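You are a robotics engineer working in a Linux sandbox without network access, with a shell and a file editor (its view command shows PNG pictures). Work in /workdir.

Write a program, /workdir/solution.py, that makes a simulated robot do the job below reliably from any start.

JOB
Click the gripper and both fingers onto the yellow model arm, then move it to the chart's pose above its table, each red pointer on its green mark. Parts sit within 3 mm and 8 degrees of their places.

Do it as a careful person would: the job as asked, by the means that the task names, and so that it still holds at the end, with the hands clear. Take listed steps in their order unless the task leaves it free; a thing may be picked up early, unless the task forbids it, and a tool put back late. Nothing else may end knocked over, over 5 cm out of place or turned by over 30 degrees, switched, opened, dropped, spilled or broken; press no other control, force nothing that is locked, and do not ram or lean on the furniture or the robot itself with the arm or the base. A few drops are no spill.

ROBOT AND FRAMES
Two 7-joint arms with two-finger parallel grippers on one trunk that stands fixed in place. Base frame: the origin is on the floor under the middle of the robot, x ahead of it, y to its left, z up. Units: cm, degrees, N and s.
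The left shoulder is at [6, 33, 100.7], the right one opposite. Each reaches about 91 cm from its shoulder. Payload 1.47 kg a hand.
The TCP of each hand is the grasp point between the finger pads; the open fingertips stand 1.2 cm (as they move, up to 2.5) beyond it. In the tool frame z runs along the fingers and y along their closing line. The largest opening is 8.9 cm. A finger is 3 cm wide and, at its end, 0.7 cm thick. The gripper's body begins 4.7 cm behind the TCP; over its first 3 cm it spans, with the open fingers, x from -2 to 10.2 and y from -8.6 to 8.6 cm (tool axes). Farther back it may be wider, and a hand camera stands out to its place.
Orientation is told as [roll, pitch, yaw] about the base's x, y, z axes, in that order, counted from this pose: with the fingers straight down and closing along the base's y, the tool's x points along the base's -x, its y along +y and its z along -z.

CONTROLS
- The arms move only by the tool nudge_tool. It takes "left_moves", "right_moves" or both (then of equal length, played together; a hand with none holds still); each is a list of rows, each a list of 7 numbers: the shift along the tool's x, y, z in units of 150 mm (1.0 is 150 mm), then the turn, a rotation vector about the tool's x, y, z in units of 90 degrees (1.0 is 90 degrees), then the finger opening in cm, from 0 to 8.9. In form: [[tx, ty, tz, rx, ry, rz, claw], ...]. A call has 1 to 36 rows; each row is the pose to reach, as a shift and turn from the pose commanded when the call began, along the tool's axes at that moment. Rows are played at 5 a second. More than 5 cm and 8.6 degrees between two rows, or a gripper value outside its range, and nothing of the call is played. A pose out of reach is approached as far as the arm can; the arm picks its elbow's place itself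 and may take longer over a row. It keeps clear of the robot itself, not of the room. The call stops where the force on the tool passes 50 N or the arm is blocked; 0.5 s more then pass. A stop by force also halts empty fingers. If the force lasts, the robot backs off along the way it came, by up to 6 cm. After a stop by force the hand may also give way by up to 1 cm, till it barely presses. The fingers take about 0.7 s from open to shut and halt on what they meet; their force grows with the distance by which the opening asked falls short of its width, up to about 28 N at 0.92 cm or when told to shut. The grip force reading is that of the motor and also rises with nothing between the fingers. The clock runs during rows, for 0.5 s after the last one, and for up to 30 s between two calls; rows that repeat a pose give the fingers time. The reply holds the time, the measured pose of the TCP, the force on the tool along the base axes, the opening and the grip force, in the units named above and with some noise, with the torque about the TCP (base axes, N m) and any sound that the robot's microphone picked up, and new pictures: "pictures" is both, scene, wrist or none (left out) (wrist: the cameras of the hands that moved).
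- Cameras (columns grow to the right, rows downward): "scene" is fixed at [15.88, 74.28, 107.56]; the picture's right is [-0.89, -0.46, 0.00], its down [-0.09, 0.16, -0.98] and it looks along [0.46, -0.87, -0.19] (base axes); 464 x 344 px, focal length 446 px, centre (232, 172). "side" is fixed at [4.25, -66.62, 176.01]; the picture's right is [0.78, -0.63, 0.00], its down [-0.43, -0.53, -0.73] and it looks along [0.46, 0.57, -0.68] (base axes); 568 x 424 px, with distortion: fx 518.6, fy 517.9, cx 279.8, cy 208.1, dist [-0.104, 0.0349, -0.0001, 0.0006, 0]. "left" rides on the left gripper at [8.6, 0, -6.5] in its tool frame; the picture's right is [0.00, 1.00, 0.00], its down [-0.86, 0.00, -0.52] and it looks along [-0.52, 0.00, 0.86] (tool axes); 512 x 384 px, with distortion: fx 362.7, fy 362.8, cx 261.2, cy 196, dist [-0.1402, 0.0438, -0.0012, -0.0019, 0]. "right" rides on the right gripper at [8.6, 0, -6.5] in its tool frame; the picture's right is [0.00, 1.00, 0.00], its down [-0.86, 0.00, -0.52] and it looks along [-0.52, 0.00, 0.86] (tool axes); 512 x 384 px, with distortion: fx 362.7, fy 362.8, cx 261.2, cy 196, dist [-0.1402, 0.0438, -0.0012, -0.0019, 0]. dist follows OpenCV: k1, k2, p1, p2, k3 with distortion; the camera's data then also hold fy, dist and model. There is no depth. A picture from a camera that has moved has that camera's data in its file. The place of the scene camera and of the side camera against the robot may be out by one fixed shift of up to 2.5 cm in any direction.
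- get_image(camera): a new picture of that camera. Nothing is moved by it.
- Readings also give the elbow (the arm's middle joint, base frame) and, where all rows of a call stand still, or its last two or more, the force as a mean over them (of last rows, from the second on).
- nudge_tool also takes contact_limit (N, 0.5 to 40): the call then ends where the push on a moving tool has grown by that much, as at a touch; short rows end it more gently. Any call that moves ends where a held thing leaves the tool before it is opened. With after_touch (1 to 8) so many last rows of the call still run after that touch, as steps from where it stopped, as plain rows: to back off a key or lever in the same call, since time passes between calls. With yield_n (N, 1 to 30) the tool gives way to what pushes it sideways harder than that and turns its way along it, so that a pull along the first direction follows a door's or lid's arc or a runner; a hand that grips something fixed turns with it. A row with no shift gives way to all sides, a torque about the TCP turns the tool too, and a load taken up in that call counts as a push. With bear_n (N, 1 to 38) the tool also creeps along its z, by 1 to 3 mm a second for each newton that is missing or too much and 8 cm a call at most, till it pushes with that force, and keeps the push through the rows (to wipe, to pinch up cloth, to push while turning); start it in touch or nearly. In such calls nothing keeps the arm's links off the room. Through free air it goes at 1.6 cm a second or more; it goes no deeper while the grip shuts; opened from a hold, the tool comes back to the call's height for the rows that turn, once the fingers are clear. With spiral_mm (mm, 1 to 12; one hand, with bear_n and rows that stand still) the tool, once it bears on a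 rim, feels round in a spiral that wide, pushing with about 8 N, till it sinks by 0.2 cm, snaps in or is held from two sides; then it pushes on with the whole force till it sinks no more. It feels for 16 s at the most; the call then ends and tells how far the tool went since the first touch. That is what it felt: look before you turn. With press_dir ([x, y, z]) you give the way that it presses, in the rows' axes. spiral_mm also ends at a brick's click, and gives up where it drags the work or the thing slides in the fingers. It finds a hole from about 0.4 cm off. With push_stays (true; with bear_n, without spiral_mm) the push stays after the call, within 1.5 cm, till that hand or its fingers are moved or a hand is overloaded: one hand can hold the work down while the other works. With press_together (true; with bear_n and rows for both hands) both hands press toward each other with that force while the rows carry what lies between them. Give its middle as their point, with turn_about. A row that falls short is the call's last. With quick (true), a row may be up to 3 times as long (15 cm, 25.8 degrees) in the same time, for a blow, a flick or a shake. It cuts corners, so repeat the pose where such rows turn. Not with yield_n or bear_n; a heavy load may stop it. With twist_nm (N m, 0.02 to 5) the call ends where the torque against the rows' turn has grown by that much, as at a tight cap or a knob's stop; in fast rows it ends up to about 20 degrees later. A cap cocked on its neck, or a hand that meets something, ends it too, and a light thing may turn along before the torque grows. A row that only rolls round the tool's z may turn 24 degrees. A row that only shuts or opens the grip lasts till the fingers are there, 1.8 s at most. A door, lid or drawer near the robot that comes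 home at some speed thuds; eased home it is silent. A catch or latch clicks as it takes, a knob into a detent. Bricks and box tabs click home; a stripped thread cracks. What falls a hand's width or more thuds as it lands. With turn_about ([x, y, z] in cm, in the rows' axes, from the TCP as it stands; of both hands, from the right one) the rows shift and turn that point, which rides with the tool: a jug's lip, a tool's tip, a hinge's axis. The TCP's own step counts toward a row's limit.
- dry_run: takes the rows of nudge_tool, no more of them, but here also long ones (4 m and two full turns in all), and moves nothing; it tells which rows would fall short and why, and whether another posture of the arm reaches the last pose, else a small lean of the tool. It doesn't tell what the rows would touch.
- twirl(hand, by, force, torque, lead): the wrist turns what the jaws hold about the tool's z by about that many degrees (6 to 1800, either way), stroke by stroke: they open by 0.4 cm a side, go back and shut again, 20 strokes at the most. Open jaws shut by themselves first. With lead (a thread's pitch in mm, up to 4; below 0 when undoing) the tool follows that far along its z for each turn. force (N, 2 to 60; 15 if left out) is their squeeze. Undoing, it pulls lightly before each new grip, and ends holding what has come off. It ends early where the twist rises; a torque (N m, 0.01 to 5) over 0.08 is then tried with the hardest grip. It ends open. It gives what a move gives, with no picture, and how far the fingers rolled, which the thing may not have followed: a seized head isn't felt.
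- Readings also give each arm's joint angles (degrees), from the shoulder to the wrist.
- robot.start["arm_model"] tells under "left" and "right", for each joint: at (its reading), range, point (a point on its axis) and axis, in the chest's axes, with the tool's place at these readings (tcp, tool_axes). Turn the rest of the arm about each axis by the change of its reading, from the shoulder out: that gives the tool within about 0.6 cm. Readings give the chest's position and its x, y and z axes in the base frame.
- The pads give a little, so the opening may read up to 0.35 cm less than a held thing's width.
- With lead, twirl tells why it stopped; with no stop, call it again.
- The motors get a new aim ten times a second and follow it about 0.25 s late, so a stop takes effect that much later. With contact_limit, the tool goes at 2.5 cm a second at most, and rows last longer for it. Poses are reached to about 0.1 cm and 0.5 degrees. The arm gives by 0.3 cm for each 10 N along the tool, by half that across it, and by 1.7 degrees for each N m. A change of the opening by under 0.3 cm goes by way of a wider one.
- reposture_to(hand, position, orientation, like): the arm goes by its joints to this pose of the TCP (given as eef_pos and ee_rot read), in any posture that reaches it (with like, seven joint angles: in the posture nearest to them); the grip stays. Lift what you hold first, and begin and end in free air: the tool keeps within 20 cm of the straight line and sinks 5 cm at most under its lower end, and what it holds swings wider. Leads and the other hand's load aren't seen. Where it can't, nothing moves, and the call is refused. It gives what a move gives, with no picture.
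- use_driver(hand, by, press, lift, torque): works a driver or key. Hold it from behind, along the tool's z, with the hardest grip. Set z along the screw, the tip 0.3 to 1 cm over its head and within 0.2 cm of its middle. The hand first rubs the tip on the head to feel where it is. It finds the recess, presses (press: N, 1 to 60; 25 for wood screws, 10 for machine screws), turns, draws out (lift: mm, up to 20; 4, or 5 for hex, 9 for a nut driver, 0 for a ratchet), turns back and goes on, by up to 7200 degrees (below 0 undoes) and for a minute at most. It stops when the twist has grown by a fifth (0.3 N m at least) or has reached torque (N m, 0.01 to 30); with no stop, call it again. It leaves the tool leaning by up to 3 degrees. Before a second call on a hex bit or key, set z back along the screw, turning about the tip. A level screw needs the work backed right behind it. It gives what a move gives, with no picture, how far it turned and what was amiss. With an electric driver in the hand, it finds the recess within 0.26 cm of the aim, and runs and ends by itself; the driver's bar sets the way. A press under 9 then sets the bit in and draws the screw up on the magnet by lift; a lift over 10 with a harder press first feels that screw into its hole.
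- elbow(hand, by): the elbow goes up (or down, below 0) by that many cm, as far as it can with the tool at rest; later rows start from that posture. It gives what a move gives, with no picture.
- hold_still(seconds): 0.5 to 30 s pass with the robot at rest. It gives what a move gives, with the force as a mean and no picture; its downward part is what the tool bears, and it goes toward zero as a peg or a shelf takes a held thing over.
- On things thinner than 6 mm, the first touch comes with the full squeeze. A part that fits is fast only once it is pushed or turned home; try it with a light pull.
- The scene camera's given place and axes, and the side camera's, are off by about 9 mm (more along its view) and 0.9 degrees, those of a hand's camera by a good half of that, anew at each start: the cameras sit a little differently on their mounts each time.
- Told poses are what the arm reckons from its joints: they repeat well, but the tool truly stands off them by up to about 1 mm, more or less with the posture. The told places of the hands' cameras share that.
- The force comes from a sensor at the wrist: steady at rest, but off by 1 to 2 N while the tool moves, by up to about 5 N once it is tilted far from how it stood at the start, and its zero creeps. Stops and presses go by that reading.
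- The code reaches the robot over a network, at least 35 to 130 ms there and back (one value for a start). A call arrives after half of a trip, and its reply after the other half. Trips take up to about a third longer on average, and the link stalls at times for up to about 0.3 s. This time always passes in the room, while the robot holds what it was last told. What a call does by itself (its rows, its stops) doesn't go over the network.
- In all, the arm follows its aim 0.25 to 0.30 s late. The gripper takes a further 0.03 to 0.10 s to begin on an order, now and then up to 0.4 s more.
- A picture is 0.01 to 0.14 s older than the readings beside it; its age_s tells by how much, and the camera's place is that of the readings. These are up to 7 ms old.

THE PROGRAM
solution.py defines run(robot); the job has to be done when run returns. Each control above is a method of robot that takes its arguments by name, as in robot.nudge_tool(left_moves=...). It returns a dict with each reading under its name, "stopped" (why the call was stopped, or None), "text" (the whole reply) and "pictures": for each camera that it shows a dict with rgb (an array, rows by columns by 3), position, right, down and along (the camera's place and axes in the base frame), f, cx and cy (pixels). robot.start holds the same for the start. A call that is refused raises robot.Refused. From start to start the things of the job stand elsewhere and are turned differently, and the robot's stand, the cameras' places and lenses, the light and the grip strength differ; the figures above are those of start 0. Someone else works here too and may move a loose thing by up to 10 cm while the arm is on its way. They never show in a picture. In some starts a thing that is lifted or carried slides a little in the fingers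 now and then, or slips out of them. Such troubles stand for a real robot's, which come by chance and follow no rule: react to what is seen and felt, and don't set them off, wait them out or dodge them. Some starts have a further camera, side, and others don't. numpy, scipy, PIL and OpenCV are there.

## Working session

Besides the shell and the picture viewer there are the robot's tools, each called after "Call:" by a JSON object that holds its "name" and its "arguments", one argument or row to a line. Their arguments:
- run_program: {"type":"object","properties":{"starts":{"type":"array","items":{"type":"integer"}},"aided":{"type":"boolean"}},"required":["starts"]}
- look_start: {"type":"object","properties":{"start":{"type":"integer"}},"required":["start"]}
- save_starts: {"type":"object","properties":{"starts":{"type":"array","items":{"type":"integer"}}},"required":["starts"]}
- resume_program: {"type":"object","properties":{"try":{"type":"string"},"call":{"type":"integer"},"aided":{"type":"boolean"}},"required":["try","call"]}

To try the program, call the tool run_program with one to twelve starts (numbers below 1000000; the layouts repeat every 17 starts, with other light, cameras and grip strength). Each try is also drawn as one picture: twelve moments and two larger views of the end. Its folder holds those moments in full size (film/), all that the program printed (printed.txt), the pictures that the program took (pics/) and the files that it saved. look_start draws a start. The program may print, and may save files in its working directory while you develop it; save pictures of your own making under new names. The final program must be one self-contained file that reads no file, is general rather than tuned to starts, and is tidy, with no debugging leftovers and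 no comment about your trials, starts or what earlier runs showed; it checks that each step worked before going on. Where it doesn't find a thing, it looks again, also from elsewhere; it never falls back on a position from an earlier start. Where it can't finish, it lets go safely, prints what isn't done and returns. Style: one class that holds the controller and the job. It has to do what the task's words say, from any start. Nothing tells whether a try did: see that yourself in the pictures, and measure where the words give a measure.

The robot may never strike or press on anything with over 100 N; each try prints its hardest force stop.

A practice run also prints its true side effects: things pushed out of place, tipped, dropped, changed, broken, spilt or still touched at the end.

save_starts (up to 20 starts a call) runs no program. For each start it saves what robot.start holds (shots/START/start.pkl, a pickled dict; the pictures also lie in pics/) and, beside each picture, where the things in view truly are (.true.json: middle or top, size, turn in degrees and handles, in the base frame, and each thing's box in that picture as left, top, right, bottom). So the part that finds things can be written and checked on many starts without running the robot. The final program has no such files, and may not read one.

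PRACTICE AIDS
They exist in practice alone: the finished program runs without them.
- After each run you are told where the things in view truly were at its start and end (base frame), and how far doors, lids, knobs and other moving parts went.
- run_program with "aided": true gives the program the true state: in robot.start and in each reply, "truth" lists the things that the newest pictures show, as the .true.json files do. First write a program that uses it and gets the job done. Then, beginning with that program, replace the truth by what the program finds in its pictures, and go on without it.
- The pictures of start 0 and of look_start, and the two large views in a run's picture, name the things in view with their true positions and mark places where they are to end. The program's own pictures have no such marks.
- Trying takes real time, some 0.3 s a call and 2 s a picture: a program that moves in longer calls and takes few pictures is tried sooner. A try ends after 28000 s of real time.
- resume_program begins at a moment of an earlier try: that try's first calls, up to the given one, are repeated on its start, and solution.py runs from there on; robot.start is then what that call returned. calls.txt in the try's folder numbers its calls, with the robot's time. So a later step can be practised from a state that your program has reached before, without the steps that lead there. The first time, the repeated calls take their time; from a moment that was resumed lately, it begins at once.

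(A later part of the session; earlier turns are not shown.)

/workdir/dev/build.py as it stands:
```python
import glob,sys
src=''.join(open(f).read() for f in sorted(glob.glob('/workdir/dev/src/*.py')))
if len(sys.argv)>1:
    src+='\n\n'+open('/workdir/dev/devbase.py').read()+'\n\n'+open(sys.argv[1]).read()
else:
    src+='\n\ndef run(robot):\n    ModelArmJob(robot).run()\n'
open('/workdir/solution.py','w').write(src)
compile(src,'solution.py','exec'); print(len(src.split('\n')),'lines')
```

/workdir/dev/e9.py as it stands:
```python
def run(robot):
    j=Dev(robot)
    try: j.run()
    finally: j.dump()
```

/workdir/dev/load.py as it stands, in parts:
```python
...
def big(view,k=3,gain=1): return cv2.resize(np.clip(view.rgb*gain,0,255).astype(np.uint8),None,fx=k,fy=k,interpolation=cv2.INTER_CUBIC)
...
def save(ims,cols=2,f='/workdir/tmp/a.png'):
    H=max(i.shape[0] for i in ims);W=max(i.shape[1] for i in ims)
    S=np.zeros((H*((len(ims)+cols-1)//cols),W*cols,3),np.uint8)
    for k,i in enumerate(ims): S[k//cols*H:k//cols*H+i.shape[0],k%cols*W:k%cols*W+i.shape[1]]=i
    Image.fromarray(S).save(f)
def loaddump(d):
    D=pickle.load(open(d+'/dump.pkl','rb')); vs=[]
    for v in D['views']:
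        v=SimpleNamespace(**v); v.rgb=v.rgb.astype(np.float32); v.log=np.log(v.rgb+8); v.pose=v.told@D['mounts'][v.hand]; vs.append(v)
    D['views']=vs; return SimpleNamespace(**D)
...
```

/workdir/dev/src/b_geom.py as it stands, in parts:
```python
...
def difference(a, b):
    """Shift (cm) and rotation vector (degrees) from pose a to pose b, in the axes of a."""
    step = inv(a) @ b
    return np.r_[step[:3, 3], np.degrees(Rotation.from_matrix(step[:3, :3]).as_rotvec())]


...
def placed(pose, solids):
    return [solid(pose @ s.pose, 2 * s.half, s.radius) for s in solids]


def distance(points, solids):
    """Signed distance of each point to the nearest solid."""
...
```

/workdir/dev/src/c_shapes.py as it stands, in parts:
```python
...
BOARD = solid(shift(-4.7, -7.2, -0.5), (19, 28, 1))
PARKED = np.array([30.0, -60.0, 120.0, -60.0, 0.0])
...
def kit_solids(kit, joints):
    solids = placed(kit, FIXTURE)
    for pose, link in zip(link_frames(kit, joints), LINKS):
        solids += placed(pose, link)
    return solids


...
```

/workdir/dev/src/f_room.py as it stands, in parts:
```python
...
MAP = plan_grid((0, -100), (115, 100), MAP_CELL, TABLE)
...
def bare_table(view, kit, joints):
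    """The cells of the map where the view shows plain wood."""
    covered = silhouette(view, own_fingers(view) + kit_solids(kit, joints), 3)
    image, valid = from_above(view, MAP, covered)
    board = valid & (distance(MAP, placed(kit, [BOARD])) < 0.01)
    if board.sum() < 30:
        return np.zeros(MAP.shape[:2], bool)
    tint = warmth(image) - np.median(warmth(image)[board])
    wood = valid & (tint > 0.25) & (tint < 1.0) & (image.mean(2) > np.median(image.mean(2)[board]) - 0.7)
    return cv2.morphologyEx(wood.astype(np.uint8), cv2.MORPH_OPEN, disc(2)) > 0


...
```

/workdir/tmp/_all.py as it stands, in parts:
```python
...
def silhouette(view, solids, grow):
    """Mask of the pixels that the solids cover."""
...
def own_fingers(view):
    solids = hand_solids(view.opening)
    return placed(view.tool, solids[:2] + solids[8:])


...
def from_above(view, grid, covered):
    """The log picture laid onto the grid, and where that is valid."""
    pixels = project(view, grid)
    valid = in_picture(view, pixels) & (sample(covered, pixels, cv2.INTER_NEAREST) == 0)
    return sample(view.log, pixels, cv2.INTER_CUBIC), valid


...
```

Call:
{"name": "run_program", "arguments": {
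  "starts": [0,1,2,4,8,11],
  "aided": true
}}

```text
start 0: the program ran to its end; ended at 273 s after 181 calls; force stops 0; side effects: none; picture: runs/015_start0/film.png
truly, at the start (base frame, cm): model gripper middle [45.7, -7.4, 75.2], turned -105.0 degrees; model finger middle [75.9, 25.9, 75.9], turned -60.0 degrees; model finger middle [48.7, 8.4, 75.9], turned 123.0 degrees; model forearm middle [64.1, 10.6, 92.2], turned to 120.0 degrees (shut 0.0, open 120.0); model arm flange middle [65.5, 4.7, 98.5], turned to 0.0 degrees (shut -30.0, open 150.0); model arm wrist middle [65.5, 4.7, 96.2], turned to -60.0 degrees (shut -90.0, open 120.0); model arm boom middle [63.1, 8.9, 86.3], turned to -60.0 degrees (shut -60.0, open 60.0); red hose plug middle [46.4, 40.3, 74.7], turned -7.0 degrees; parts block middle [57.7, 20.0, 74.9], turned -90.0 degrees; black hose plug middle [57.2, 41.3, 74.7], turned -7.0 degrees; model arm turret middle [66.8, 5.4, 81.9], turned to 30.0 degrees (shut -120.0, open 120.0); yellow hose plug middle [53.6, 47.8, 74.7], turned -7.0 degrees
truly, at the end (base frame, cm): model gripper middle [56.6, -10.0, 89.1], turned -29.0 degrees; model finger middle [55.4, -9.4, 86.7], turned 151.0 degrees; model finger middle [57.7, -10.6, 86.7], turned -119.0 degrees
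truly, parts that move: model forearm turns from 0 (shut) to 120 (open) degrees: 120 at the start, 60.4 to 120 on the way, 60.4 at the end; model arm flange turns from -30 (shut) to 150 (open) degrees: 0 at the start, -0.1 to 90 on the way, 90 at the end; model arm wrist turns from -90 (shut) to 120 (open) degrees: -60 at the start, -60.6 to 89.1 on the way, 89.1 at the end; model arm boom turns from -60 (shut) to 60 (open) degrees: -60 at the start, -60 to 30.1 on the way, 30.1 at the end; model arm turret turns from -120 (shut) to 120 (open) degrees: 30 at the start, -29.8 to 30 on the way, -29.8 at the end
Done: parts mounted, all pointers on their marks.
real 229 s, robot 208 s; calls 181, pics 31

start 1: the program ran to its end; ended at 262 s after 166 calls; force stops 0; side effects: none; picture: runs/015_start1/film.png
truly, at the start (base frame, cm): model gripper middle [29.0, -4.3, 75.2], turned -146.0 degrees; model finger middle [25.6, 8.9, 75.9], turned -30.0 degrees; model finger middle [37.4, 8.9, 76.9], turned 103.0 degrees; model forearm middle [44.1, 25.6, 92.2], turned to 120.0 degrees (shut 0.0, open 120.0); model arm flange middle [45.5, 19.7, 98.5], turned to 0.0 degrees (shut -30.0, open 150.0); model arm wrist middle [45.5, 19.7, 96.2], turned to -60.0 degrees (shut -90.0, open 120.0); model arm boom middle [43.1, 23.9, 86.3], turned to -60.0 degrees (shut -60.0, open 60.0); model arm turret middle [46.8, 20.4, 81.9], turned to 30.0 degrees (shut -120.0, open 120.0); parts block middle [37.7, 35.0, 74.9], turned -90.0 degrees; black hose plug middle [37.2, 56.3, 74.7], turned -7.0 degrees; model arm chart middle [70.1, -4.8, 87.3], turned -99.0 degrees; red hose plug middle [26.4, 55.3, 74.7], turned -7.0 degrees; green hose plug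 middle [40.8, 65.8, 74.7], turned -7.0 degrees; yellow hose plug middle [33.6, 62.8, 74.7], turned -7.0 degrees
truly, at the end (base frame, cm): model gripper middle [36.6, 5.1, 89.2], turned -31.0 degrees; model finger middle [35.5, 5.8, 86.8], turned -31.0 degrees; model finger middle [37.8, 4.5, 86.8], turned 149.0 degrees; red hose plug middle [26.4, 55.3, 74.7], turned -7.0 degrees; black hose plug middle [37.2, 56.3, 74.7], turned -7.0 degrees; yellow hose plug middle [33.6, 62.8, 74.7], turned -7.0 degrees; blue hose plug middle [30.0, 66.8, 74.7], turned -7.0 degrees; parts block middle [37.7, 35.0, 74.9], turned -90.0 degrees; green hose plug middle [40.8, 65.8, 74.7], turned -7.0 degrees
truly, parts that move: model forearm turns from 0 (shut) to 120 (open) degrees: 120 at the start, 60.6 to 120 on the way, 60.6 at the end; model arm flange turns from -30 (shut) to 150 (open) degrees: 0 at the start, 0 to 90 on the way, 90 at the end; model arm wrist turns from -90 (shut) to 120 (open) degrees: -60 at the start, -60.5 to 90 on the way, 90 at the end; model arm boom turns from -60 (shut) to 60 (open) degrees: -60 at the start, -60 to 29.7 on the way, 29.7 at the end; model arm turret turns from -120 (shut) to 120 (open) degrees: 30 at the start, -29.8 to 30.1 on the way, -29.7 at the end
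Done: parts mounted, all pointers on their marks.
real 213 s, robot 194 s; calls 166, pics 26

start 2: the program ran to its end; ended at 305 s after 198 calls; force stops 0; side effects: none; picture: runs/015_start2/film.png
truly, at the start (base frame, cm): model gripper middle [47.1, -7.7, 75.2], turned -74.0 degrees; model finger middle [58.5, -5.4, 76.9], turned -58.0 degrees; model finger middle [48.9, -13.1, 75.9], turned -95.0 degrees; model forearm middle [64.1, 0.6, 92.2], turned to 120.0 degrees (shut 0.0, open 120.0); model arm flange middle [65.5, -5.3, 98.5], turned to 0.0 degrees (shut -30.0, open 150.0); model arm wrist middle [65.5, -5.3, 96.2], turned to -60.0 degrees (shut -90.0, open 120.0); model arm boom middle [63.1, -1.1, 86.3], turned to -60.0 degrees (shut -60.0, open 60.0); parts block middle [57.7, 10.0, 74.9], turned -90.0 degrees; model arm turret middle [66.8, -4.6, 81.9], turned to 30.0 degrees (shut -120.0, open 120.0); red hose plug middle [46.4, 30.3, 74.7], turned -7.0 degrees; black hose plug middle [57.2, 31.3, 74.7], turned -7.0 degrees
truly, at the end (base frame, cm): model gripper middle [56.6, -20.0, 89.1], turned -29.0 degrees; model finger middle [57.7, -20.6, 86.7], turned 61.0 degrees; model finger middle [55.4, -19.3, 86.7], turned -29.0 degrees
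truly, parts that move: model forearm turns from 0 (shut) to 120 (open) degrees: 120 at the start, 60.1 to 120 on the way, 60.2 at the end; model arm flange turns from -30 (shut) to 150 (open) degrees: 0 at the start, -0.5 to 90 on the way, 90 at the end; model arm wrist turns from -90 (shut) to 120 (open) degrees: -60 at the start, -60.7 to 89.3 on the way, 89.3 at the end; model arm boom turns from -60 (shut) to 60 (open) degrees: -60 at the start, -60 to 30.3 on the way, 30.3 at the end; model arm turret turns from -120 (shut) to 120 (open) degrees: 30 at the start, -29.8 to 30 on the way, -29.7 at the end
Done: parts mounted, all pointers on their marks.
real 256 s, robot 230 s; calls 198, pics 36

start 4: the program ran to its end; ended at 250 s after 164 calls; force stops 0; side effects: none; picture: runs/015_start4/film.png
truly, at the start (base frame, cm): model gripper middle [51.7, -20.5, 75.2], turned 115.0 degrees; model finger middle [39.9, 4.7, 76.9], turned -179.0 degrees; model finger middle [49.9, 20.1, 75.9], turned 55.0 degrees; model forearm middle [44.1, 15.6, 92.2], turned to 120.0 degrees (shut 0.0, open 120.0); model arm flange middle [45.5, 9.7, 98.5], turned to 0.0 degrees (shut -30.0, open 150.0); model arm wrist middle [45.5, 9.7, 96.2], turned to -60.0 degrees (shut -90.0, open 120.0); model arm boom middle [43.1, 13.9, 86.3], turned to -60.0 degrees (shut -60.0, open 60.0); model arm turret middle [46.8, 10.4, 81.9], turned to 30.0 degrees (shut -120.0, open 120.0); parts block middle [37.7, 25.0, 74.9], turned -90.0 degrees; model arm chart middle [69.8, -17.1, 87.3], turned -87.0 degrees; black hose plug middle [37.2, 46.3, 74.7], turned -7.0 degrees; red hose plug middle [26.4, 45.3, 74.7], turned -7.0 degrees; yellow hose plug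 middle [33.6, 52.8, 74.7], turned -7.0 degrees
truly, at the end (base frame, cm): model gripper middle [36.5, -4.8, 89.1], turned 149.0 degrees; model finger middle [37.6, -5.5, 86.8], turned 59.0 degrees; model finger middle [35.4, -4.2, 86.8], turned -31.0 degrees; red hose plug middle [26.4, 45.3, 74.7], turned -7.0 degrees; blue hose plug middle [30.0, 56.8, 74.7], turned -7.0 degrees; yellow hose plug middle [33.6, 52.8, 74.7], turned -7.0 degrees; black hose plug middle [37.2, 46.3, 74.7], turned -7.0 degrees; green hose plug middle [40.8, 55.8, 74.7], turned -7.0 degrees
truly, parts that move: model forearm turns from 0 (shut) to 120 (open) degrees: 120 at the start, 60.7 to 120 on the way, 60.7 at the end; model arm flange turns from -30 (shut) to 150 (open) degrees: 0 at the start, -0.4 to 90 on the way, 90 at the end; model arm wrist turns from -90 (shut) to 120 (open) degrees: -60 at the start, -60.5 to 89.3 on the way, 89.3 at the end; model arm boom turns from -60 (shut) to 60 (open) degrees: -60 at the start, -60 to 29.8 on the way, 29.8 at the end; model arm turret turns from -120 (shut) to 120 (open) degrees: 30 at the start, -30.1 to 30.2 on the way, -30.1 at the end
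Done: parts mounted, all pointers on their marks.
real 211 s, robot 189 s; calls 164, pics 28

start 8: the program ran to its end; ended at 290 s after 195 calls; force stops 0; side effects: none; picture: runs/015_start8/film.png
truly, at the start (base frame, cm): model gripper middle [48.1, -24.6, 75.2], turned 83.0 degrees; model finger middle [56.1, 3.4, 76.9], turned 36.0 degrees; model finger middle [60.2, 7.4, 76.9], turned 8.0 degrees; model forearm middle [64.1, 15.6, 92.2], turned to 120.0 degrees (shut 0.0, open 120.0); model arm flange middle [65.5, 9.7, 98.5], turned to 0.0 degrees (shut -30.0, open 150.0); model arm wrist middle [65.5, 9.7, 96.2], turned to -60.0 degrees (shut -90.0, open 120.0); model arm boom middle [63.1, 13.9, 86.3], turned to -60.0 degrees (shut -60.0, open 60.0); parts block middle [57.7, 25.0, 74.9], turned -90.0 degrees; model arm turret middle [66.8, 10.4, 81.9], turned to 30.0 degrees (shut -120.0, open 120.0); red hose plug middle [46.4, 45.3, 74.7], turned -7.0 degrees; black hose plug middle [57.2, 46.3, 74.7], turned -7.0 degrees
truly, at the end (base frame, cm): model gripper middle [56.6, -4.8, 89.1], turned 150.0 degrees; model finger middle [57.7, -5.5, 86.8], turned -120.0 degrees; model finger middle [55.5, -4.2, 86.8], turned -120.0 degrees
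truly, parts that move: model forearm turns from 0 (shut) to 120 (open) degrees: 120 at the start, 60.8 to 120 on the way, 60.8 at the end; model arm flange turns from -30 (shut) to 150 (open) degrees: 0 at the start, 0 to 90 on the way, 90 at the end; model arm wrist turns from -90 (shut) to 120 (open) degrees: -60 at the start, -60.1 to 89.7 on the way, 89.7 at the end; model arm boom turns from -60 (shut) to 60 (open) degrees: -60 at the start, -60 to 29.8 on the way, 29.8 at the end; model arm turret turns from -120 (shut) to 120 (open) degrees: 30 at the start, -29.9 to 30.1 on the way, -29.9 at the end
Done: parts mounted, all pointers on their marks.
real 250 s, robot 225 s; calls 195, pics 34

start 11: the program ran to its end; ended at 279 s after 198 calls; force stops 0; side effects: none; picture: runs/015_start11/film.png
truly, at the start (base frame, cm): model gripper middle [45.2, -36.0, 75.2], turned -58.0 degrees; model finger middle [48.2, -30.6, 75.9], turned -43.0 degrees; model finger middle [67.6, 2.4, 75.9], turned 100.0 degrees; model arm flange middle [65.5, -10.3, 98.5], turned to 0.0 degrees (shut -30.0, open 150.0); model forearm middle [64.1, -4.4, 92.2], turned to 120.0 degrees (shut 0.0, open 120.0); model arm wrist middle [65.5, -10.3, 96.2], turned to -60.0 degrees (shut -90.0, open 120.0); model arm boom middle [63.1, -6.1, 86.3], turned to -60.0 degrees (shut -60.0, open 60.0); model arm turret middle [66.8, -9.6, 81.9], turned to 30.0 degrees (shut -120.0, open 120.0); parts block middle [57.7, 5.0, 74.9], turned -90.0 degrees; red hose plug middle [46.4, 25.3, 74.7], turned -7.0 degrees
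truly, at the end (base frame, cm): model gripper middle [45.2, -36.0, 75.2], turned -58.0 degrees; model finger middle [48.2, -30.6, 75.9], turned -43.0 degrees; model finger middle [67.6, 2.4, 75.9], turned 100.0 degrees
truly, parts that move: model arm flange turns from -30 (shut) to 150 (open) degrees: 0 at the start, 0 to 0 on the way, 0 at the end; model forearm turns from 0 (shut) to 120 (open) degrees: 120 at the start, 120 to 120 on the way, 120 at the end; model arm wrist turns from -90 (shut) to 120 (open) degrees: -60 at the start, -60 to -60 on the way, -60 at the end; model arm boom turns from -60 (shut) to 60 (open) degrees: -60 at the start, -60 to -60 on the way, -60 at the end; model arm turret turns from -120 (shut) to 120 (open) degrees: 30 at the start, 30 to 30 on the way, 30 at the end
Stopped: the gripper was not found
Not done: the gripper is not mounted; the finger is not mounted; the finger is not mounted; the model arm is not confirmed in the chart's pose
real 214 s, robot 184 s; calls 198, pics 40
```

```bash
cd /workdir/runs; for s in 0 1 2; do echo "=== $s"; cut -c1-260 015_start$s/log.txt; done
```

```text
=== 0
survey [2-45 v9 cpu 4] (array([66.38,  5.17, 74.9 ]), 10)
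take_stock [45-45 v9 cpu 6] gripper [-20.74 -12.56] z1.0 m1.48 err [-0.07  0.01 -0.03] tilt 0/0 | parts block [-8.69 14.86] z1.0 m1.27 err [-0.02  0.03 -0.12] tilt 0/0 | finger [-17.68   3.28] z1.0 m1.04 err [-0.01  0.05 -0.08] tilt 0/0 | finger [ 9.49 20.71] 
inspect [45-51 v11 cpu 0] (array([ 29.56, -60.31, 120.08, -60.09,   0.04]), [30.0, -60.0, 120.0, -60.0, 0.0], array([0.61, 0.64]), array([-60.  ,  87.  , -61.48, 149.57,  92.33]))
read_goal [45-51 v11 cpu 0] [-30.  30.  60.  90.  90.]
pick [51-61 v13 cpu 0] (True, 'left', 'total 1.2 lean 15 open 4.8', array([0.91]), 2.59)
measure_grip [66-66 v14 cpu 0] ('share 0.50', array([0.22]), array([-0.02,  0.  , -0.02]), 'err [-0.08 -0.01 -0.08] tilt 0/1')
measure_seat [66-66 v14 cpu 0] (0, (array([0.04, 0.03, 0.  , 0.1 , 0.  ]), array([0.71])))
   [68 nudge_tool] ['heard: snap']
confirm [72-72 v15 cpu 0] ([True, False, False], (array([ 0.01,  0.01, -0.02]), array([0.91])))
seat [61-72 v15 cpu 0] [True, False, False]
pick [72-84 v17 cpu 0] (True, 'left', 'total 2.2 lean 30 open 3.4', array([0.81]), 1.19)
measure_grip [89-89 v18 cpu 0] ('share 0.38', array([0.03]), array([0.02, 0.  , 0.01]), 'err [ 0.    0.02 -0.04] tilt 0/0')
measure_seat [89-89 v18 cpu 0] (1, (array([ 0.07,  0.05,  0.01,  0.04, -0.4 ]), array([0.87])))
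   [91 nudge_tool] ['heard: snap']
confirm [95-95 v19 cpu 0] ([True, True, False], (array([ 0.01, -0.01,  0.05]), array([0.62])))
seat [84-95 v19 cpu 0] [True, True, False]
pick [95-107 v21 cpu 0] (True, 'left', 'total 0.6 lean 15 open 3.4', array([0.66]), 1.19)
   [112 nudge_tool] ["stopped in row 27 (left hand): the force on the tool changed by as much as was asked; the commanded pose now lies on the row's lin"]
take_stock [126-126 v24 cpu 0] parts block [-8.69 14.86] z1.0 m1.27 err [-0.02  0.03 -0.12] tilt 0/0 | finger [-20.12 -13.95] z1.0 m0.99 err [-0.04  0.02 -0.09] tilt 0/0
search_near [114-126 v24 cpu 1] 
put_down [107-126 v24 cpu 2] 
shift_part [95-126 v24 cpu 3] 
pick [126-138 v26 cpu 0] (True, 'left', 'total 5.5 lean 60 open 3.4', array([0.57]), 1.19)
measure_grip [145-145 v27 cpu 0] ('share 0.74', array([-0.37]), array([-0.06, -0.  , -0.09]), 'err [-0.05 -0.02 -0.15] tilt 0/0')
measure_seat [145-145 v27 cpu 0] (2, (array([ 0.02, -0.03,  0.01,  0.14, -0.04]), array([0.93])))
   [147 nudge_tool] ['heard: snap']
confirm [151-151 v28 cpu 0] ([True, True, True], (array([ 0.06, -0.01,  0.07]), array([0.89])))
seat [138-151 v28 cpu 0] [True, True, True]
   [157 nudge_tool] ['heard: click, click, click']
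turn_joints [151-159 v28 cpu 1] (True, array([ 29.56, -60.31, 120.08, -60.09,  90.  ]), [30.0, -60.0, 119.8, -60.6, 90.0])
   [166 nudge_tool] ['heard: click, click, click, click']
   [167 nudge_tool] ['heard: click, click, click, click']
turn_joints [159-169 v28 cpu 1] (True, array([-30.,  30.,  60.,  90.,  90.]), [-29.8, 30.1, 60.4, 89.1, 90.0])
inspect [169-179 v30 cpu 1] (array([-29.87,  29.94,  60.86,  88.8 ,  89.45]), [-29.8, 30.1, 60.4, 89.1, 90.0], array([0.65, 0.65]), array([-1.43,  0.  ,  1.  ,  1.52, -0.  ]))
confirm [179-179 v30 cpu 0] ([True, True, True], (array([ 0.  , -0.01, -0.01]), array([0.91, 0.98])))
check [179-179 v30 cpu 0] True
=== 1
survey [2-46 v9 cpu 4] (array([46.41, 20.18, 74.93]), 10)
take_stock [46-46 v9 cpu 6] gripper [-17.38 -24.53] z1.0 m1.48 err [ 0.03 -0.05 -0.06] tilt 0/0 | parts block [-8.73 14.83] z1.0 m1.30 err [-0.02  0.01 -0.09] tilt 0/0 | finger [ -8.99 -11.27] z1.0 m1.05 err [ 0.01  0.02 -0.07] tilt 0/0 | finger [-20.78 -11.31
inspect [46-56 v11 cpu 0] (array([ 30.36, -59.98, 120.  , -60.37,   0.28]), [30.0, -60.0, 120.0, -60.0, 0.0], array([0.57, 0.67]), array([-59.48,  90.9 , -60.  , 150.63,  87.19]))
read_goal [46-56 v11 cpu 0] [-30.  30.  60.  90.  90.]
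pick [56-69 v13 cpu 0] (True, 'left', 'total 1.3 lean 0 open 4.8', array([0.89]), 2.6)
measure_grip [73-73 v14 cpu 0] ('share 0.70', array([-0.09]), array([-0.02,  0.  ,  0.01]), 'err [-0.08  0.04 -0.09] tilt 0/0')
measure_seat [73-73 v14 cpu 0] (0, (array([-0.02,  0.08,  0.02, -0.25,  0.26]), array([0.55])))
   [75 nudge_tool] ['heard: snap']
confirm [79-79 v15 cpu 0] ([True, False, False], (array([ 0.03,  0.13, -0.01]), array([0.89])))
seat [69-79 v15 cpu 0] [True, False, False]
pick [79-90 v17 cpu 0] (True, 'left', 'total 3.3 lean 15 open 2.4', array([0.75]), 1.2)
measure_grip [94-94 v18 cpu 0] ('share 0.60', array([0.34]), array([ 0.03, -0.  , -0.03]), 'err [-0.02 -0.01 -0.06] tilt 0/1')
measure_seat [94-94 v18 cpu 0] (1, (array([-0.03,  0.07, -0.  , -0.35,  0.36]), array([0.9])))
   [96 nudge_tool] ['heard: snap']
confirm [100-100 v19 cpu 0] ([True, True, False], (array([0.05, 0.03, 0.04]), array([0.84])))
seat [90-100 v19 cpu 0] [True, True, False]
pick [100-112 v21 cpu 0] (True, 'left', 'total 2.4 lean 15 open 3.4', array([0.65]), 1.2)
measure_grip [116-116 v22 cpu 0] ('share 0.62', array([0.29]), array([-0.  ,  0.  , -0.02]), 'err [-0.08  0.07 -0.06] tilt 0/1')
measure_seat [116-116 v22 cpu 0] (2, (array([-0.04,  0.06, -0.02, -0.16,  0.62]), array([0.76])))
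   [118 nudge_tool] ['heard: snap', "stopped in row 15 (left hand): the force on the tool changed by as much as was asked; the commanded pose now lies on the row's lin"]
confirm [122-122 v23 cpu 0] ([True, True, True], (array([0.  , 0.06, 0.05]), array([0.82])))
seat [112-122 v23 cpu 0] [True, True, True]
   [128 nudge_tool] ['heard: click, click, click']
turn_joints [122-130 v23 cpu 1] (True, array([ 30.36, -59.98, 120.  , -60.37,  90.  ]), [30.1, -59.9, 120.0, -60.4, 89.5])
   [141 nudge_tool] ['heard: click, click, click']
   [142 nudge_tool] ['heard: click, click, click, click']
   [143 nudge_tool] ['heard: click, click, click, click']
turn_joints [130-145 v23 cpu 2] (True, array([-30.,  30.,  60.,  90.,  90.]), [-29.7, 29.7, 60.6, 90.0, 90.0])
inspect [145-165 v25 cpu 1] (array([-29.53,  29.74,  60.77,  89.79,  91.19]), [-29.7, 29.7, 60.6, 90.0, 90.0], array([0.65, 0.62]), array([-0.9 , -0.09, -1.52, -0.48,  0.55]))
confirm [165-165 v25 cpu 0] ([True, True, True], (array([-0.  , -0.01, -0.01]), array([0.92, 0.86])))
check [165-165 v25 cpu 0] True
=== 2
survey [2-45 v9 cpu 4] (array([66.38, -4.87, 74.88]), 10)
take_stock [45-45 v9 cpu 8] gripper [-19.3   -2.82] z1.0 m1.33 err [-0.02  0.    0.02] tilt 0/0 | parts block [-8.69 14.87] z1.0 m1.24 err [-0.01 -0.01 -0.14] tilt 0/0 | finger [-7.95 -0.54] z1.0 m1.03 err [-0.07 -0.01 -0.11] tilt 0/0 | finger [-17.55  -8.21] 
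inspect [45-52 v11 cpu 0] (array([ 29.21, -60.41, 119.95, -59.88,   0.33]), [30.0, -60.0, 120.0, -60.0, 0.0], array([0.61, 0.61]), array([-59.48,  84.92, -63.15, 150.  ,  93.35]))
read_goal [45-52 v11 cpu 0] [-30.  30.  60.  90.  90.]
take_stock [73-73 v16 cpu 1] parts block [-8.69 14.87] z1.0 m1.24 err [-0.01 -0.01 -0.14] tilt 0/0 | finger [-7.95 -0.54] z1.0 m1.03 err [-0.07 -0.01 -0.11] tilt 0/0 | finger [-17.55  -8.21] z1.0 m0.98 err [-0.07  0.02 -0.08] tilt 0/0 | gripper [-19.58   3.08]
search_near [61-73 v16 cpu 2] 
pick [52-73 v16 cpu 2] (False, 'left', 'total 2.1 lean 30 open 4.8', array([0.38, 0.33, 0.36]), None)
pick [73-83 v18 cpu 0] (True, 'left', 'total 1.9 lean 30 open 4.8', array([0.97]), 2.6)
measure_grip [87-87 v19 cpu 0] ('share 0.85', array([-0.05]), array([-0.  ,  0.  , -0.01]), 'err [ 0.03  0.04 -0.16] tilt 0/0')
measure_seat [87-87 v19 cpu 0] (0, (array([0., 0., 0., 0., 0.]), array([nan])))
   [89 nudge_tool] ['heard: snap']
confirm [93-93 v20 cpu 0] ([True, False, False], (array([ 0.05, -0.02,  0.02]), array([0.94])))
seat [83-93 v20 cpu 0] [True, False, False]
pick [93-105 v22 cpu 0] (True, 'left', 'total 2.9 lean 30 open 3.4', array([0.67]), 1.2)
measure_grip [113-113 v23 cpu 0] ('share 0.57', array([0.04]), array([0.02, 0.  , 0.01]), 'err [-0.    0.05 -0.1 ] tilt 0/0')
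measure_seat [113-113 v23 cpu 0] (1, (array([ 0.08, -0.02,  0.01,  0.05, -0.14]), array([0.87])))
   [115 nudge_tool] ['heard: snap']
confirm [119-119 v24 cpu 0] ([True, True, False], (array([ 0.07, -0.08,  0.04]), array([0.79])))
seat [105-119 v24 cpu 0] [True, True, False]
   [131 nudge_tool] ['stopped in row 8 (left hand): the held thing left the tool; the commanded pose is now the measured one']
pick [119-131 v26 cpu 0] (True, 'left', 'total 6.2 lean 60 open 3.4', array([0.53]), 1.2)
take_stock [147-147 v29 cpu 0] parts block [-8.69 14.87] z1.0 m1.24 err [-0.01 -0.01 -0.14] tilt 0/0 | finger [-20.59  -8.16] z1.0 m0.70 err [-0.12 -0.23 -0.06] tilt 0/0
search_near [133-147 v29 cpu 1] 
recover [131-147 v29 cpu 1] 
put_down [131-147 v29 cpu 1] 
seat [131-147 v29 cpu 1] [True, True, False]
pick [147-158 v31 cpu 0] (True, 'left', 'total 5.4 lean 60 open 3.4', array([0.64]), 1.2)
measure_grip [162-162 v32 cpu 0] ('share 0.84', array([0.12]), array([-0.04, -0.  , -0.03]), 'err [-0.04  0.01 -0.12] tilt 1/0')
measure_seat [162-162 v32 cpu 0] (2, (array([ 0.06, -0.06,  0.01,  0.29, -0.14]), array([0.83])))
   [164 nudge_tool] ['heard: snap']
confirm [168-168 v33 cpu 0] ([True, True, True], (array([ 0.05, -0.07,  0.07]), array([0.95])))
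seat [158-168 v33 cpu 0] [True, True, True]
   [174 nudge_tool] ['heard: click, click, click']
turn_joints [168-176 v33 cpu 1] (True, array([ 29.21, -60.41, 119.95, -59.88,  90.  ]), [30.0, -60.0, 120.0, -60.7, 89.3])
   [184 nudge_tool] ['heard: click, click, click, click']
   [185 nudge_tool] ['heard: click, click, click, click']
turn_joints [176-187 v33 cpu 1] (True, array([-30.,  30.,  60.,  90.,  90.]), [-29.7, 30.3, 60.2, 89.3, 90.0])
inspect [187-197 v35 cpu 1] (array([-29.94,  29.7 ,  60.92,  89.13,  89.75]), [-29.7, 30.3, 60.2, 89.3, 90.0], array([0.68, 0.62]), array([ 0.09, -2.56,  2.  ,  0.48,  1.15]))
confirm [197-197 v35 cpu 0] ([True, True, True], (array([-0., -0., -0.]), array([0.88, 0.93])))
check [197-197 v35 cpu 0] True
```

```bash
cd /workdir/runs; for s in 4 8 11; do echo "=== $s"; cut -c1-260 015_start$s/log.txt | grep -v "heard: click"; done
```

```text
=== 4
survey [6-49 v10 cpu 5] (array([46.36, 10.2 , 74.96]), 10)
take_stock [49-49 v10 cpu 7] gripper [  5.14 -30.76] z1.0 m1.35 err [-0.2  -0.06 -0.01] tilt 0/0 | parts block [-8.7  14.89] z1.0 m1.16 err [-0.04  0.09 -0.04] tilt 0/0 | finger [-6.58 -5.47] z1.0 m0.95 err [-0.11  0.02 -0.04] tilt 0/0 | finger [3.47 9.88] z1.
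inspect [49-56 v12 cpu 0] (array([ 30.28, -60.18, 120.23, -59.96,   0.29]), [30.0, -60.0, 120.0, -60.0, 0.0], array([0.55, 0.63]), array([-60.  ,  90.52, -59.18, 149.52,  90.29]))
read_goal [49-56 v12 cpu 0] [-30.  30.  60.  90.  90.]
pick [56-66 v14 cpu 0] (True, 'left', 'total 1.2 lean 15 open 4.8', array([0.8]), 2.61)
measure_grip [70-70 v15 cpu 0] ('share 0.66', array([0.09]), array([-0.03,  0.  , -0.03]), 'err [-0.04  0.04 -0.12] tilt 0/0')
measure_seat [70-70 v15 cpu 0] (0, (array([ 0.  ,  0.06,  0.01, -0.15,  0.  ]), array([0.66])))
   [72 nudge_tool] ['heard: snap']
confirm [76-76 v16 cpu 0] ([True, False, False], (array([ 0.05,  0.05, -0.04]), array([0.78])))
seat [66-76 v16 cpu 0] [True, False, False]
pick [76-89 v18 cpu 0] (True, 'left', 'total 1.5 lean 15 open 3.4', array([0.56]), 1.21)
measure_grip [94-94 v19 cpu 0] ('share 0.56', array([0.15]), array([0.  , 0.  , 0.01]), 'err [ 0.03 -0.04  0.03] tilt 0/0')
measure_seat [94-94 v19 cpu 0] (1, (array([ 0.03,  0.08, -0.01, -0.13, -0.31]), array([0.79])))
   [96 nudge_tool] ['heard: snap']
confirm [100-100 v20 cpu 0] ([True, True, False], (array([ 0.05, -0.05,  0.09]), array([0.71])))
seat [89-100 v20 cpu 0] [True, True, False]
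pick [100-112 v22 cpu 0] (True, 'left', 'total 2.5 lean 15 open 3.4', array([0.41]), 1.21)
measure_grip [118-118 v23 cpu 0] ('share 0.48', array([-0.06]), array([-0.03,  0.  , -0.06]), 'err [-0.02 -0.1   0.  ] tilt 0/0')
measure_seat [118-118 v23 cpu 0] (2, (array([ 0.02,  0.09, -0.  , -0.02, -0.35]), array([0.75])))
   [120 nudge_tool] ["stopped in row 10 (left hand): the force on the tool changed by as much as was asked; the commanded pose now lies on the row's lin"]
measure_grip [123-123 v24 cpu 0] ('share 0.53', array([-0.1]), array([-0.  ,  0.  ,  0.01]), 'err [-0.04 -0.03 -0.03] tilt 0/0')
measure_seat [123-123 v24 cpu 0] (2, (array([-0.01,  0.07, -0.01, -0.18, -0.32]), array([0.78])))
   [125 nudge_tool] ['heard: snap']
confirm [129-129 v25 cpu 0] ([True, True, True], (array([0.07, 0.08, 0.06]), array([0.7])))
seat [112-129 v25 cpu 0] [True, True, True]
turn_joints [129-137 v25 cpu 1] (True, array([ 30.28, -60.18, 120.23, -59.96,  90.  ]), [30.1, -60.0, 120.0, -60.0, 89.7])
turn_joints [137-151 v25 cpu 2] (True, array([-30.,  30.,  60.,  90.,  90.]), [-30.1, 29.8, 60.7, 89.3, 90.0])
inspect [151-163 v27 cpu 1] (array([-30.24,  30.43,  59.97,  89.35,  90.79]), [-30.1, 29.8, 60.7, 89.3, 90.0], array([0.63, 0.58]), array([-2.42,  7.44,  0.  ,  1.44,  0.14]))
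confirm [163-163 v27 cpu 0] ([True, True, True], (array([-0.  ,  0.02,  0.03]), array([0.86, 0.91])))
check [163-163 v27 cpu 0] True
=== 8
survey [2-46 v9 cpu 4] (array([66.47, 10.22, 74.95]), 10)
take_stock [46-46 v9 cpu 9] gripper [-18.33 -34.87] z1.0 m1.44 err [ 0.05 -0.06 -0.09] tilt 0/0 | parts block [-8.71 14.82] z1.0 m1.31 err [ 0.07  0.04 -0.08] tilt 0/0 | finger [-6.22 -2.81] z1.0 m1.04 err [ 0.05  0.01 -0.06] tilt 0/0 | finger [-10.29  -6.77] 
inspect [46-52 v11 cpu 1] (array([ 29.81, -60.12, 119.87, -59.95,   0.41]), [30.0, -60.0, 120.0, -60.0, 0.0], array([0.67, 0.69]), array([-59.  ,  88.  , -61.52, 149.52,  91.31]))
read_goal [46-52 v11 cpu 1] [-30.  30.  60.  90.  90.]
pick [52-62 v13 cpu 0] (True, 'left', 'total 1.1 lean 15 open 4.8', array([0.94]), 2.59)
measure_grip [66-66 v14 cpu 0] ('share 0.47', array([0.04]), array([ 0.04, -0.  , -0.01]), 'err [-0.05 -0.01 -0.06] tilt 0/0')
measure_seat [66-66 v14 cpu 0] (0, (array([ 0.01, -0.  ,  0.  ,  0.02,  0.  ]), array([0.76])))
   [68 nudge_tool] ["stopped in row 12 (left hand): the force on the tool changed by as much as was asked; the commanded pose now lies on the row's lin"]
measure_grip [71-71 v15 cpu 0] ('share 0.51', array([0.17]), array([-0.  , -0.  , -0.01]), 'err [ 0.02  0.02 -0.12] tilt 0/0')
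measure_seat [71-71 v15 cpu 0] (0, (array([0.  , 0.03, 0.01, 0.12, 0.  ]), array([0.81])))
   [73 nudge_tool] ["stopped in row 13 (left hand): the force on the tool changed by as much as was asked; the commanded pose now lies on the row's lin"]
measure_grip [76-76 v16 cpu 0] ('share 0.45', array([0.06]), array([ 0.  ,  0.  , -0.02]), 'err [-0.08  0.01 -0.07] tilt 0/0')
measure_seat [76-76 v16 cpu 0] (0, (array([0.01, 0.03, 0.  , 0.22, 0.  ]), array([0.81])))
   [78 nudge_tool] ["stopped in row 12 (left hand): the force on the tool changed by as much as was asked; the commanded pose now lies on the row's lin"]
measure_grip [81-81 v17 cpu 0] ('share 0.42', array([0.04]), array([0.  , 0.  , 0.01]), 'err [-0.06  0.07 -0.11] tilt 0/0')
measure_seat [81-81 v17 cpu 0] (0, (array([ 0.01,  0.01,  0.  ,  0.05, -0.  ]), array([0.76])))
   [83 nudge_tool] ['heard: snap']
confirm [87-87 v18 cpu 0] ([True, False, False], (array([-0.  ,  0.01, -0.03]), array([0.94])))
seat [62-87 v18 cpu 1] [True, False, False]
pick [87-100 v20 cpu 0] (True, 'left', 'total 1.7 lean 15 open 3.4', array([0.85]), 1.19)
measure_grip [105-105 v21 cpu 0] ('share 0.46', array([0.11]), array([ 0.  , -0.  , -0.01]), 'err [-0.03  0.04 -0.08] tilt 0/0')
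measure_seat [105-105 v21 cpu 0] (1, (array([ 0.02,  0.01, -0.01,  0.23,  0.31]), array([0.8])))
   [107 nudge_tool] ['heard: snap']
confirm [111-111 v22 cpu 0] ([True, True, False], (array([ 0.01, -0.06, -0.01]), array([0.8])))
seat [100-111 v22 cpu 0] [True, True, False]
pick [111-124 v24 cpu 1] (True, 'left', 'total 5.2 lean 60 open 3.4', array([0.66]), 1.19)
   [126 reposture_to] REFUSED it found no way there; nothing moved
   [128 nudge_tool] ["stopped in row 27 (left hand): the force on the tool changed by as much as was asked; the commanded pose now lies on the row's lin"]
take_stock [143-143 v27 cpu 0] parts block [-8.71 14.82] z1.0 m1.31  | finger [-19.97 -13.88] z1.0 m1.02 err [ 0.11  0.04 -0.05] tilt 0/0
search_near [130-143 v27 cpu 1] 
put_down [126-143 v27 cpu 2] 
seat [124-143 v27 cpu 2] [True, True, False]
pick [143-153 v29 cpu 0] (True, 'left', 'total 4.5 lean 0 open 3.4', array([0.62]), 1.19)
measure_grip [157-157 v30 cpu 0] ('share 0.59', array([0.75]), array([0.05, 0.  , 0.01]), 'err [ 0.02  0.06 -0.11] tilt 1/1')
measure_seat [157-157 v30 cpu 0] (2, (array([-0.02,  0.  , -0.06,  0.17,  0.1 ]), array([0.9])))
   [159 nudge_tool] ['heard: snap']
confirm [163-163 v31 cpu 0] ([True, True, True], (array([-0.02, -0.02, -0.02]), array([0.75])))
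seat [153-163 v31 cpu 0] [True, True, True]
turn_joints [163-171 v31 cpu 1] (True, array([ 29.81, -60.12, 119.87, -59.95,  90.  ]), [30.1, -60.0, 120.0, -60.0, 89.7])
turn_joints [171-183 v31 cpu 2] (True, array([-30.,  30.,  60.,  90.,  90.]), [-29.9, 29.8, 60.8, 89.7, 90.0])
inspect [183-194 v33 cpu 1] (array([-30.17,  29.82,  60.69,  89.88,  90.14]), [-29.9, 29.8, 60.8, 89.7, 90.0], array([0.72, 0.69]), array([-0.29,  1.  ,  0.56, -0.08,  1.56]))
confirm [194-194 v33 cpu 0] ([True, True, True], (array([ 0.  , -0.01, -0.02]), array([0.97, 0.98])))
check [194-194 v33 cpu 0] True
=== 11
survey [2-49 v9 cpu 3] (array([66.34, -9.81, 75.09]), 10)
take_stock [49-49 v9 cpu 9] 
inspect [49-56 v11 cpu 0] (array([ 30.98, -60.2 , 120.58, -59.89,   0.14]), [30.0, -60.0, 120.0, -60.0, 0.0], array([0.62, 0.46]), array([-63.  ,  92.28, -62.75, 153.22,  90.5 ]))
read_goal [49-56 v11 cpu 0] [-30.  30.  60.  90.  90.]
take_stock [102-102 v21 cpu 4] 
take_stock [126-126 v24 cpu 1] 
search_near [102-126 v24 cpu 2] 
take_stock [138-138 v27 cpu 1] 
search_near [126-138 v27 cpu 2] 
take_stock [152-152 v30 cpu 1] 
search_near [138-152 v30 cpu 2] 
take_stock [162-162 v33 cpu 1] 
search_near [152-162 v33 cpu 2] 
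take_stock [173-173 v36 cpu 1] 
search_near [162-173 v36 cpu 1] 
take_stock [195-195 v39 cpu 1] 
search_near [173-195 v39 cpu 2] 
```

```bash
cd /workdir/dev; cat > t1.py <<'E'
from load import *
D=loaddump('/workdir/runs/015_start11')
print(D.kit, D.bare.sum(), [difference(np.eye(4),m) for m in D.mounts.values()])
ims=[big(v,1) for v in D.views[:10]]
b=cv2.resize((D.bare*255).astype(np.uint8)[::-1,::-1],None,fx=2.5,fy=2.5,interpolation=cv2.INTER_NEAREST)
ims.append(np.dstack([b]*3))
save(ims,3)
for v in D.views[:10]:
    covered = silhouette(v, own_fingers(v) + kit_solids(D.kit, PARKED), 3)
    image, valid = from_above(v, MAP, covered)
    board = valid & (distance(MAP, placed(D.kit, [BOARD])) < 0.01)
    print(v.hand, board.sum(), bare_table(v,D.kit,PARKED).sum())
E
python3 t1.py
```

```text
[[ 1.    0.    0.   66.34]
 [-0.    1.    0.   -9.81]
 [ 0.    0.    1.   75.09]
 [ 0.    0.    0.    1.  ]] 680 [array([ 0.06,  0.38,  0.05, -0.31, -0.17, -0.27]), array([-0.02,  0.15, -0.12, -0.1 , -0.1 , -0.34])]
right 0 0
right 0 0
right 0 0
right 0 0
right 0 0
left 0 0
left 0 0
left 0 0
left 0 0
left 0 0
```

View /workdir/tmp/a.png

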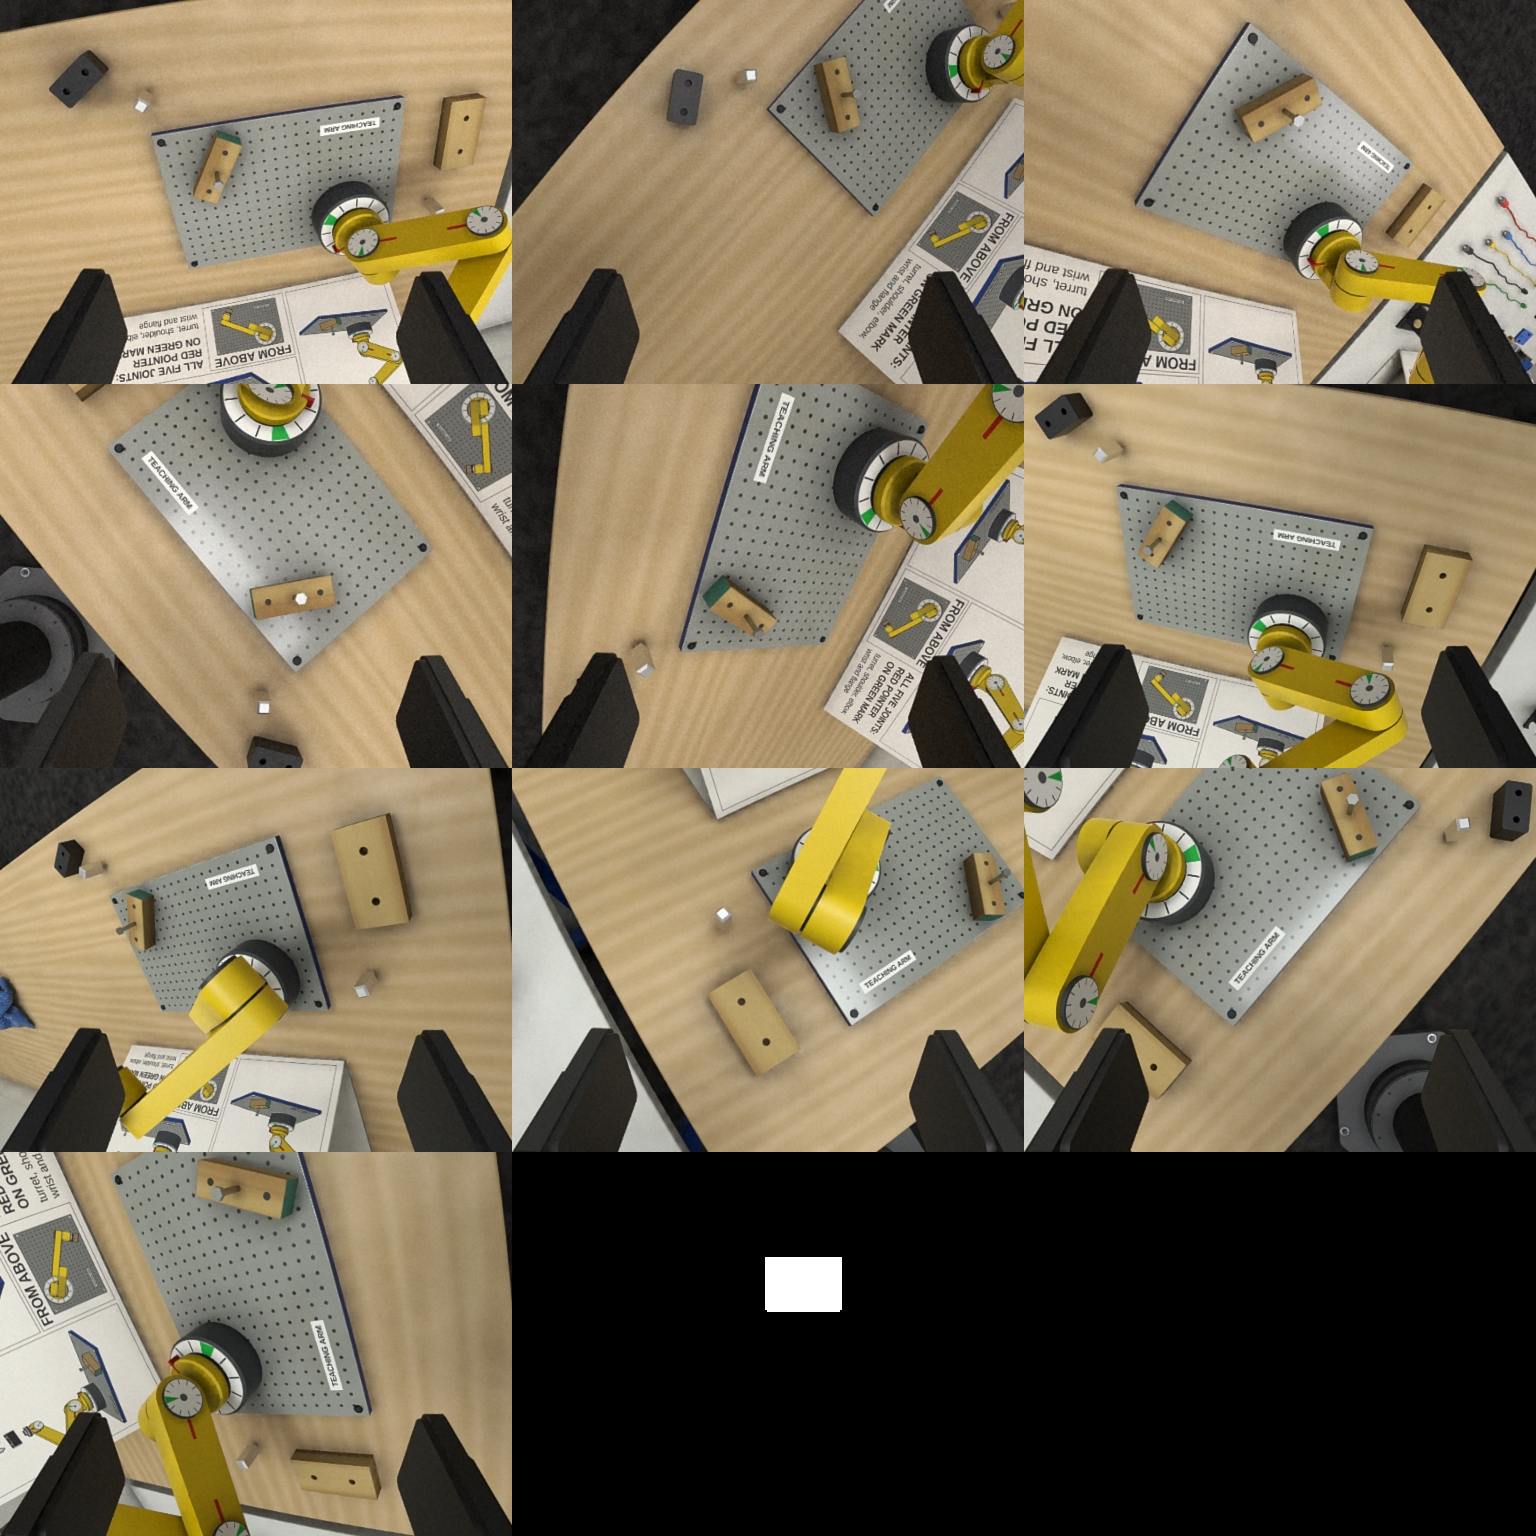

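```bash
cd /workdir/dev; sed -i 's/board = valid & (distance(MAP, placed(kit, \[BOARD\])) < 0.01)/board = valid \& (distance(MAP + 0.5 * Z, placed(kit, [BOARD])) < 0)/' src/f_room.py; grep -n "board = valid" src/f_room.py; python3 build.py e9.py
```

```text
31:    board = valid & (distance(MAP + 0.5 * Z, placed(kit, [BOARD])) < 0)
1698 lines
```

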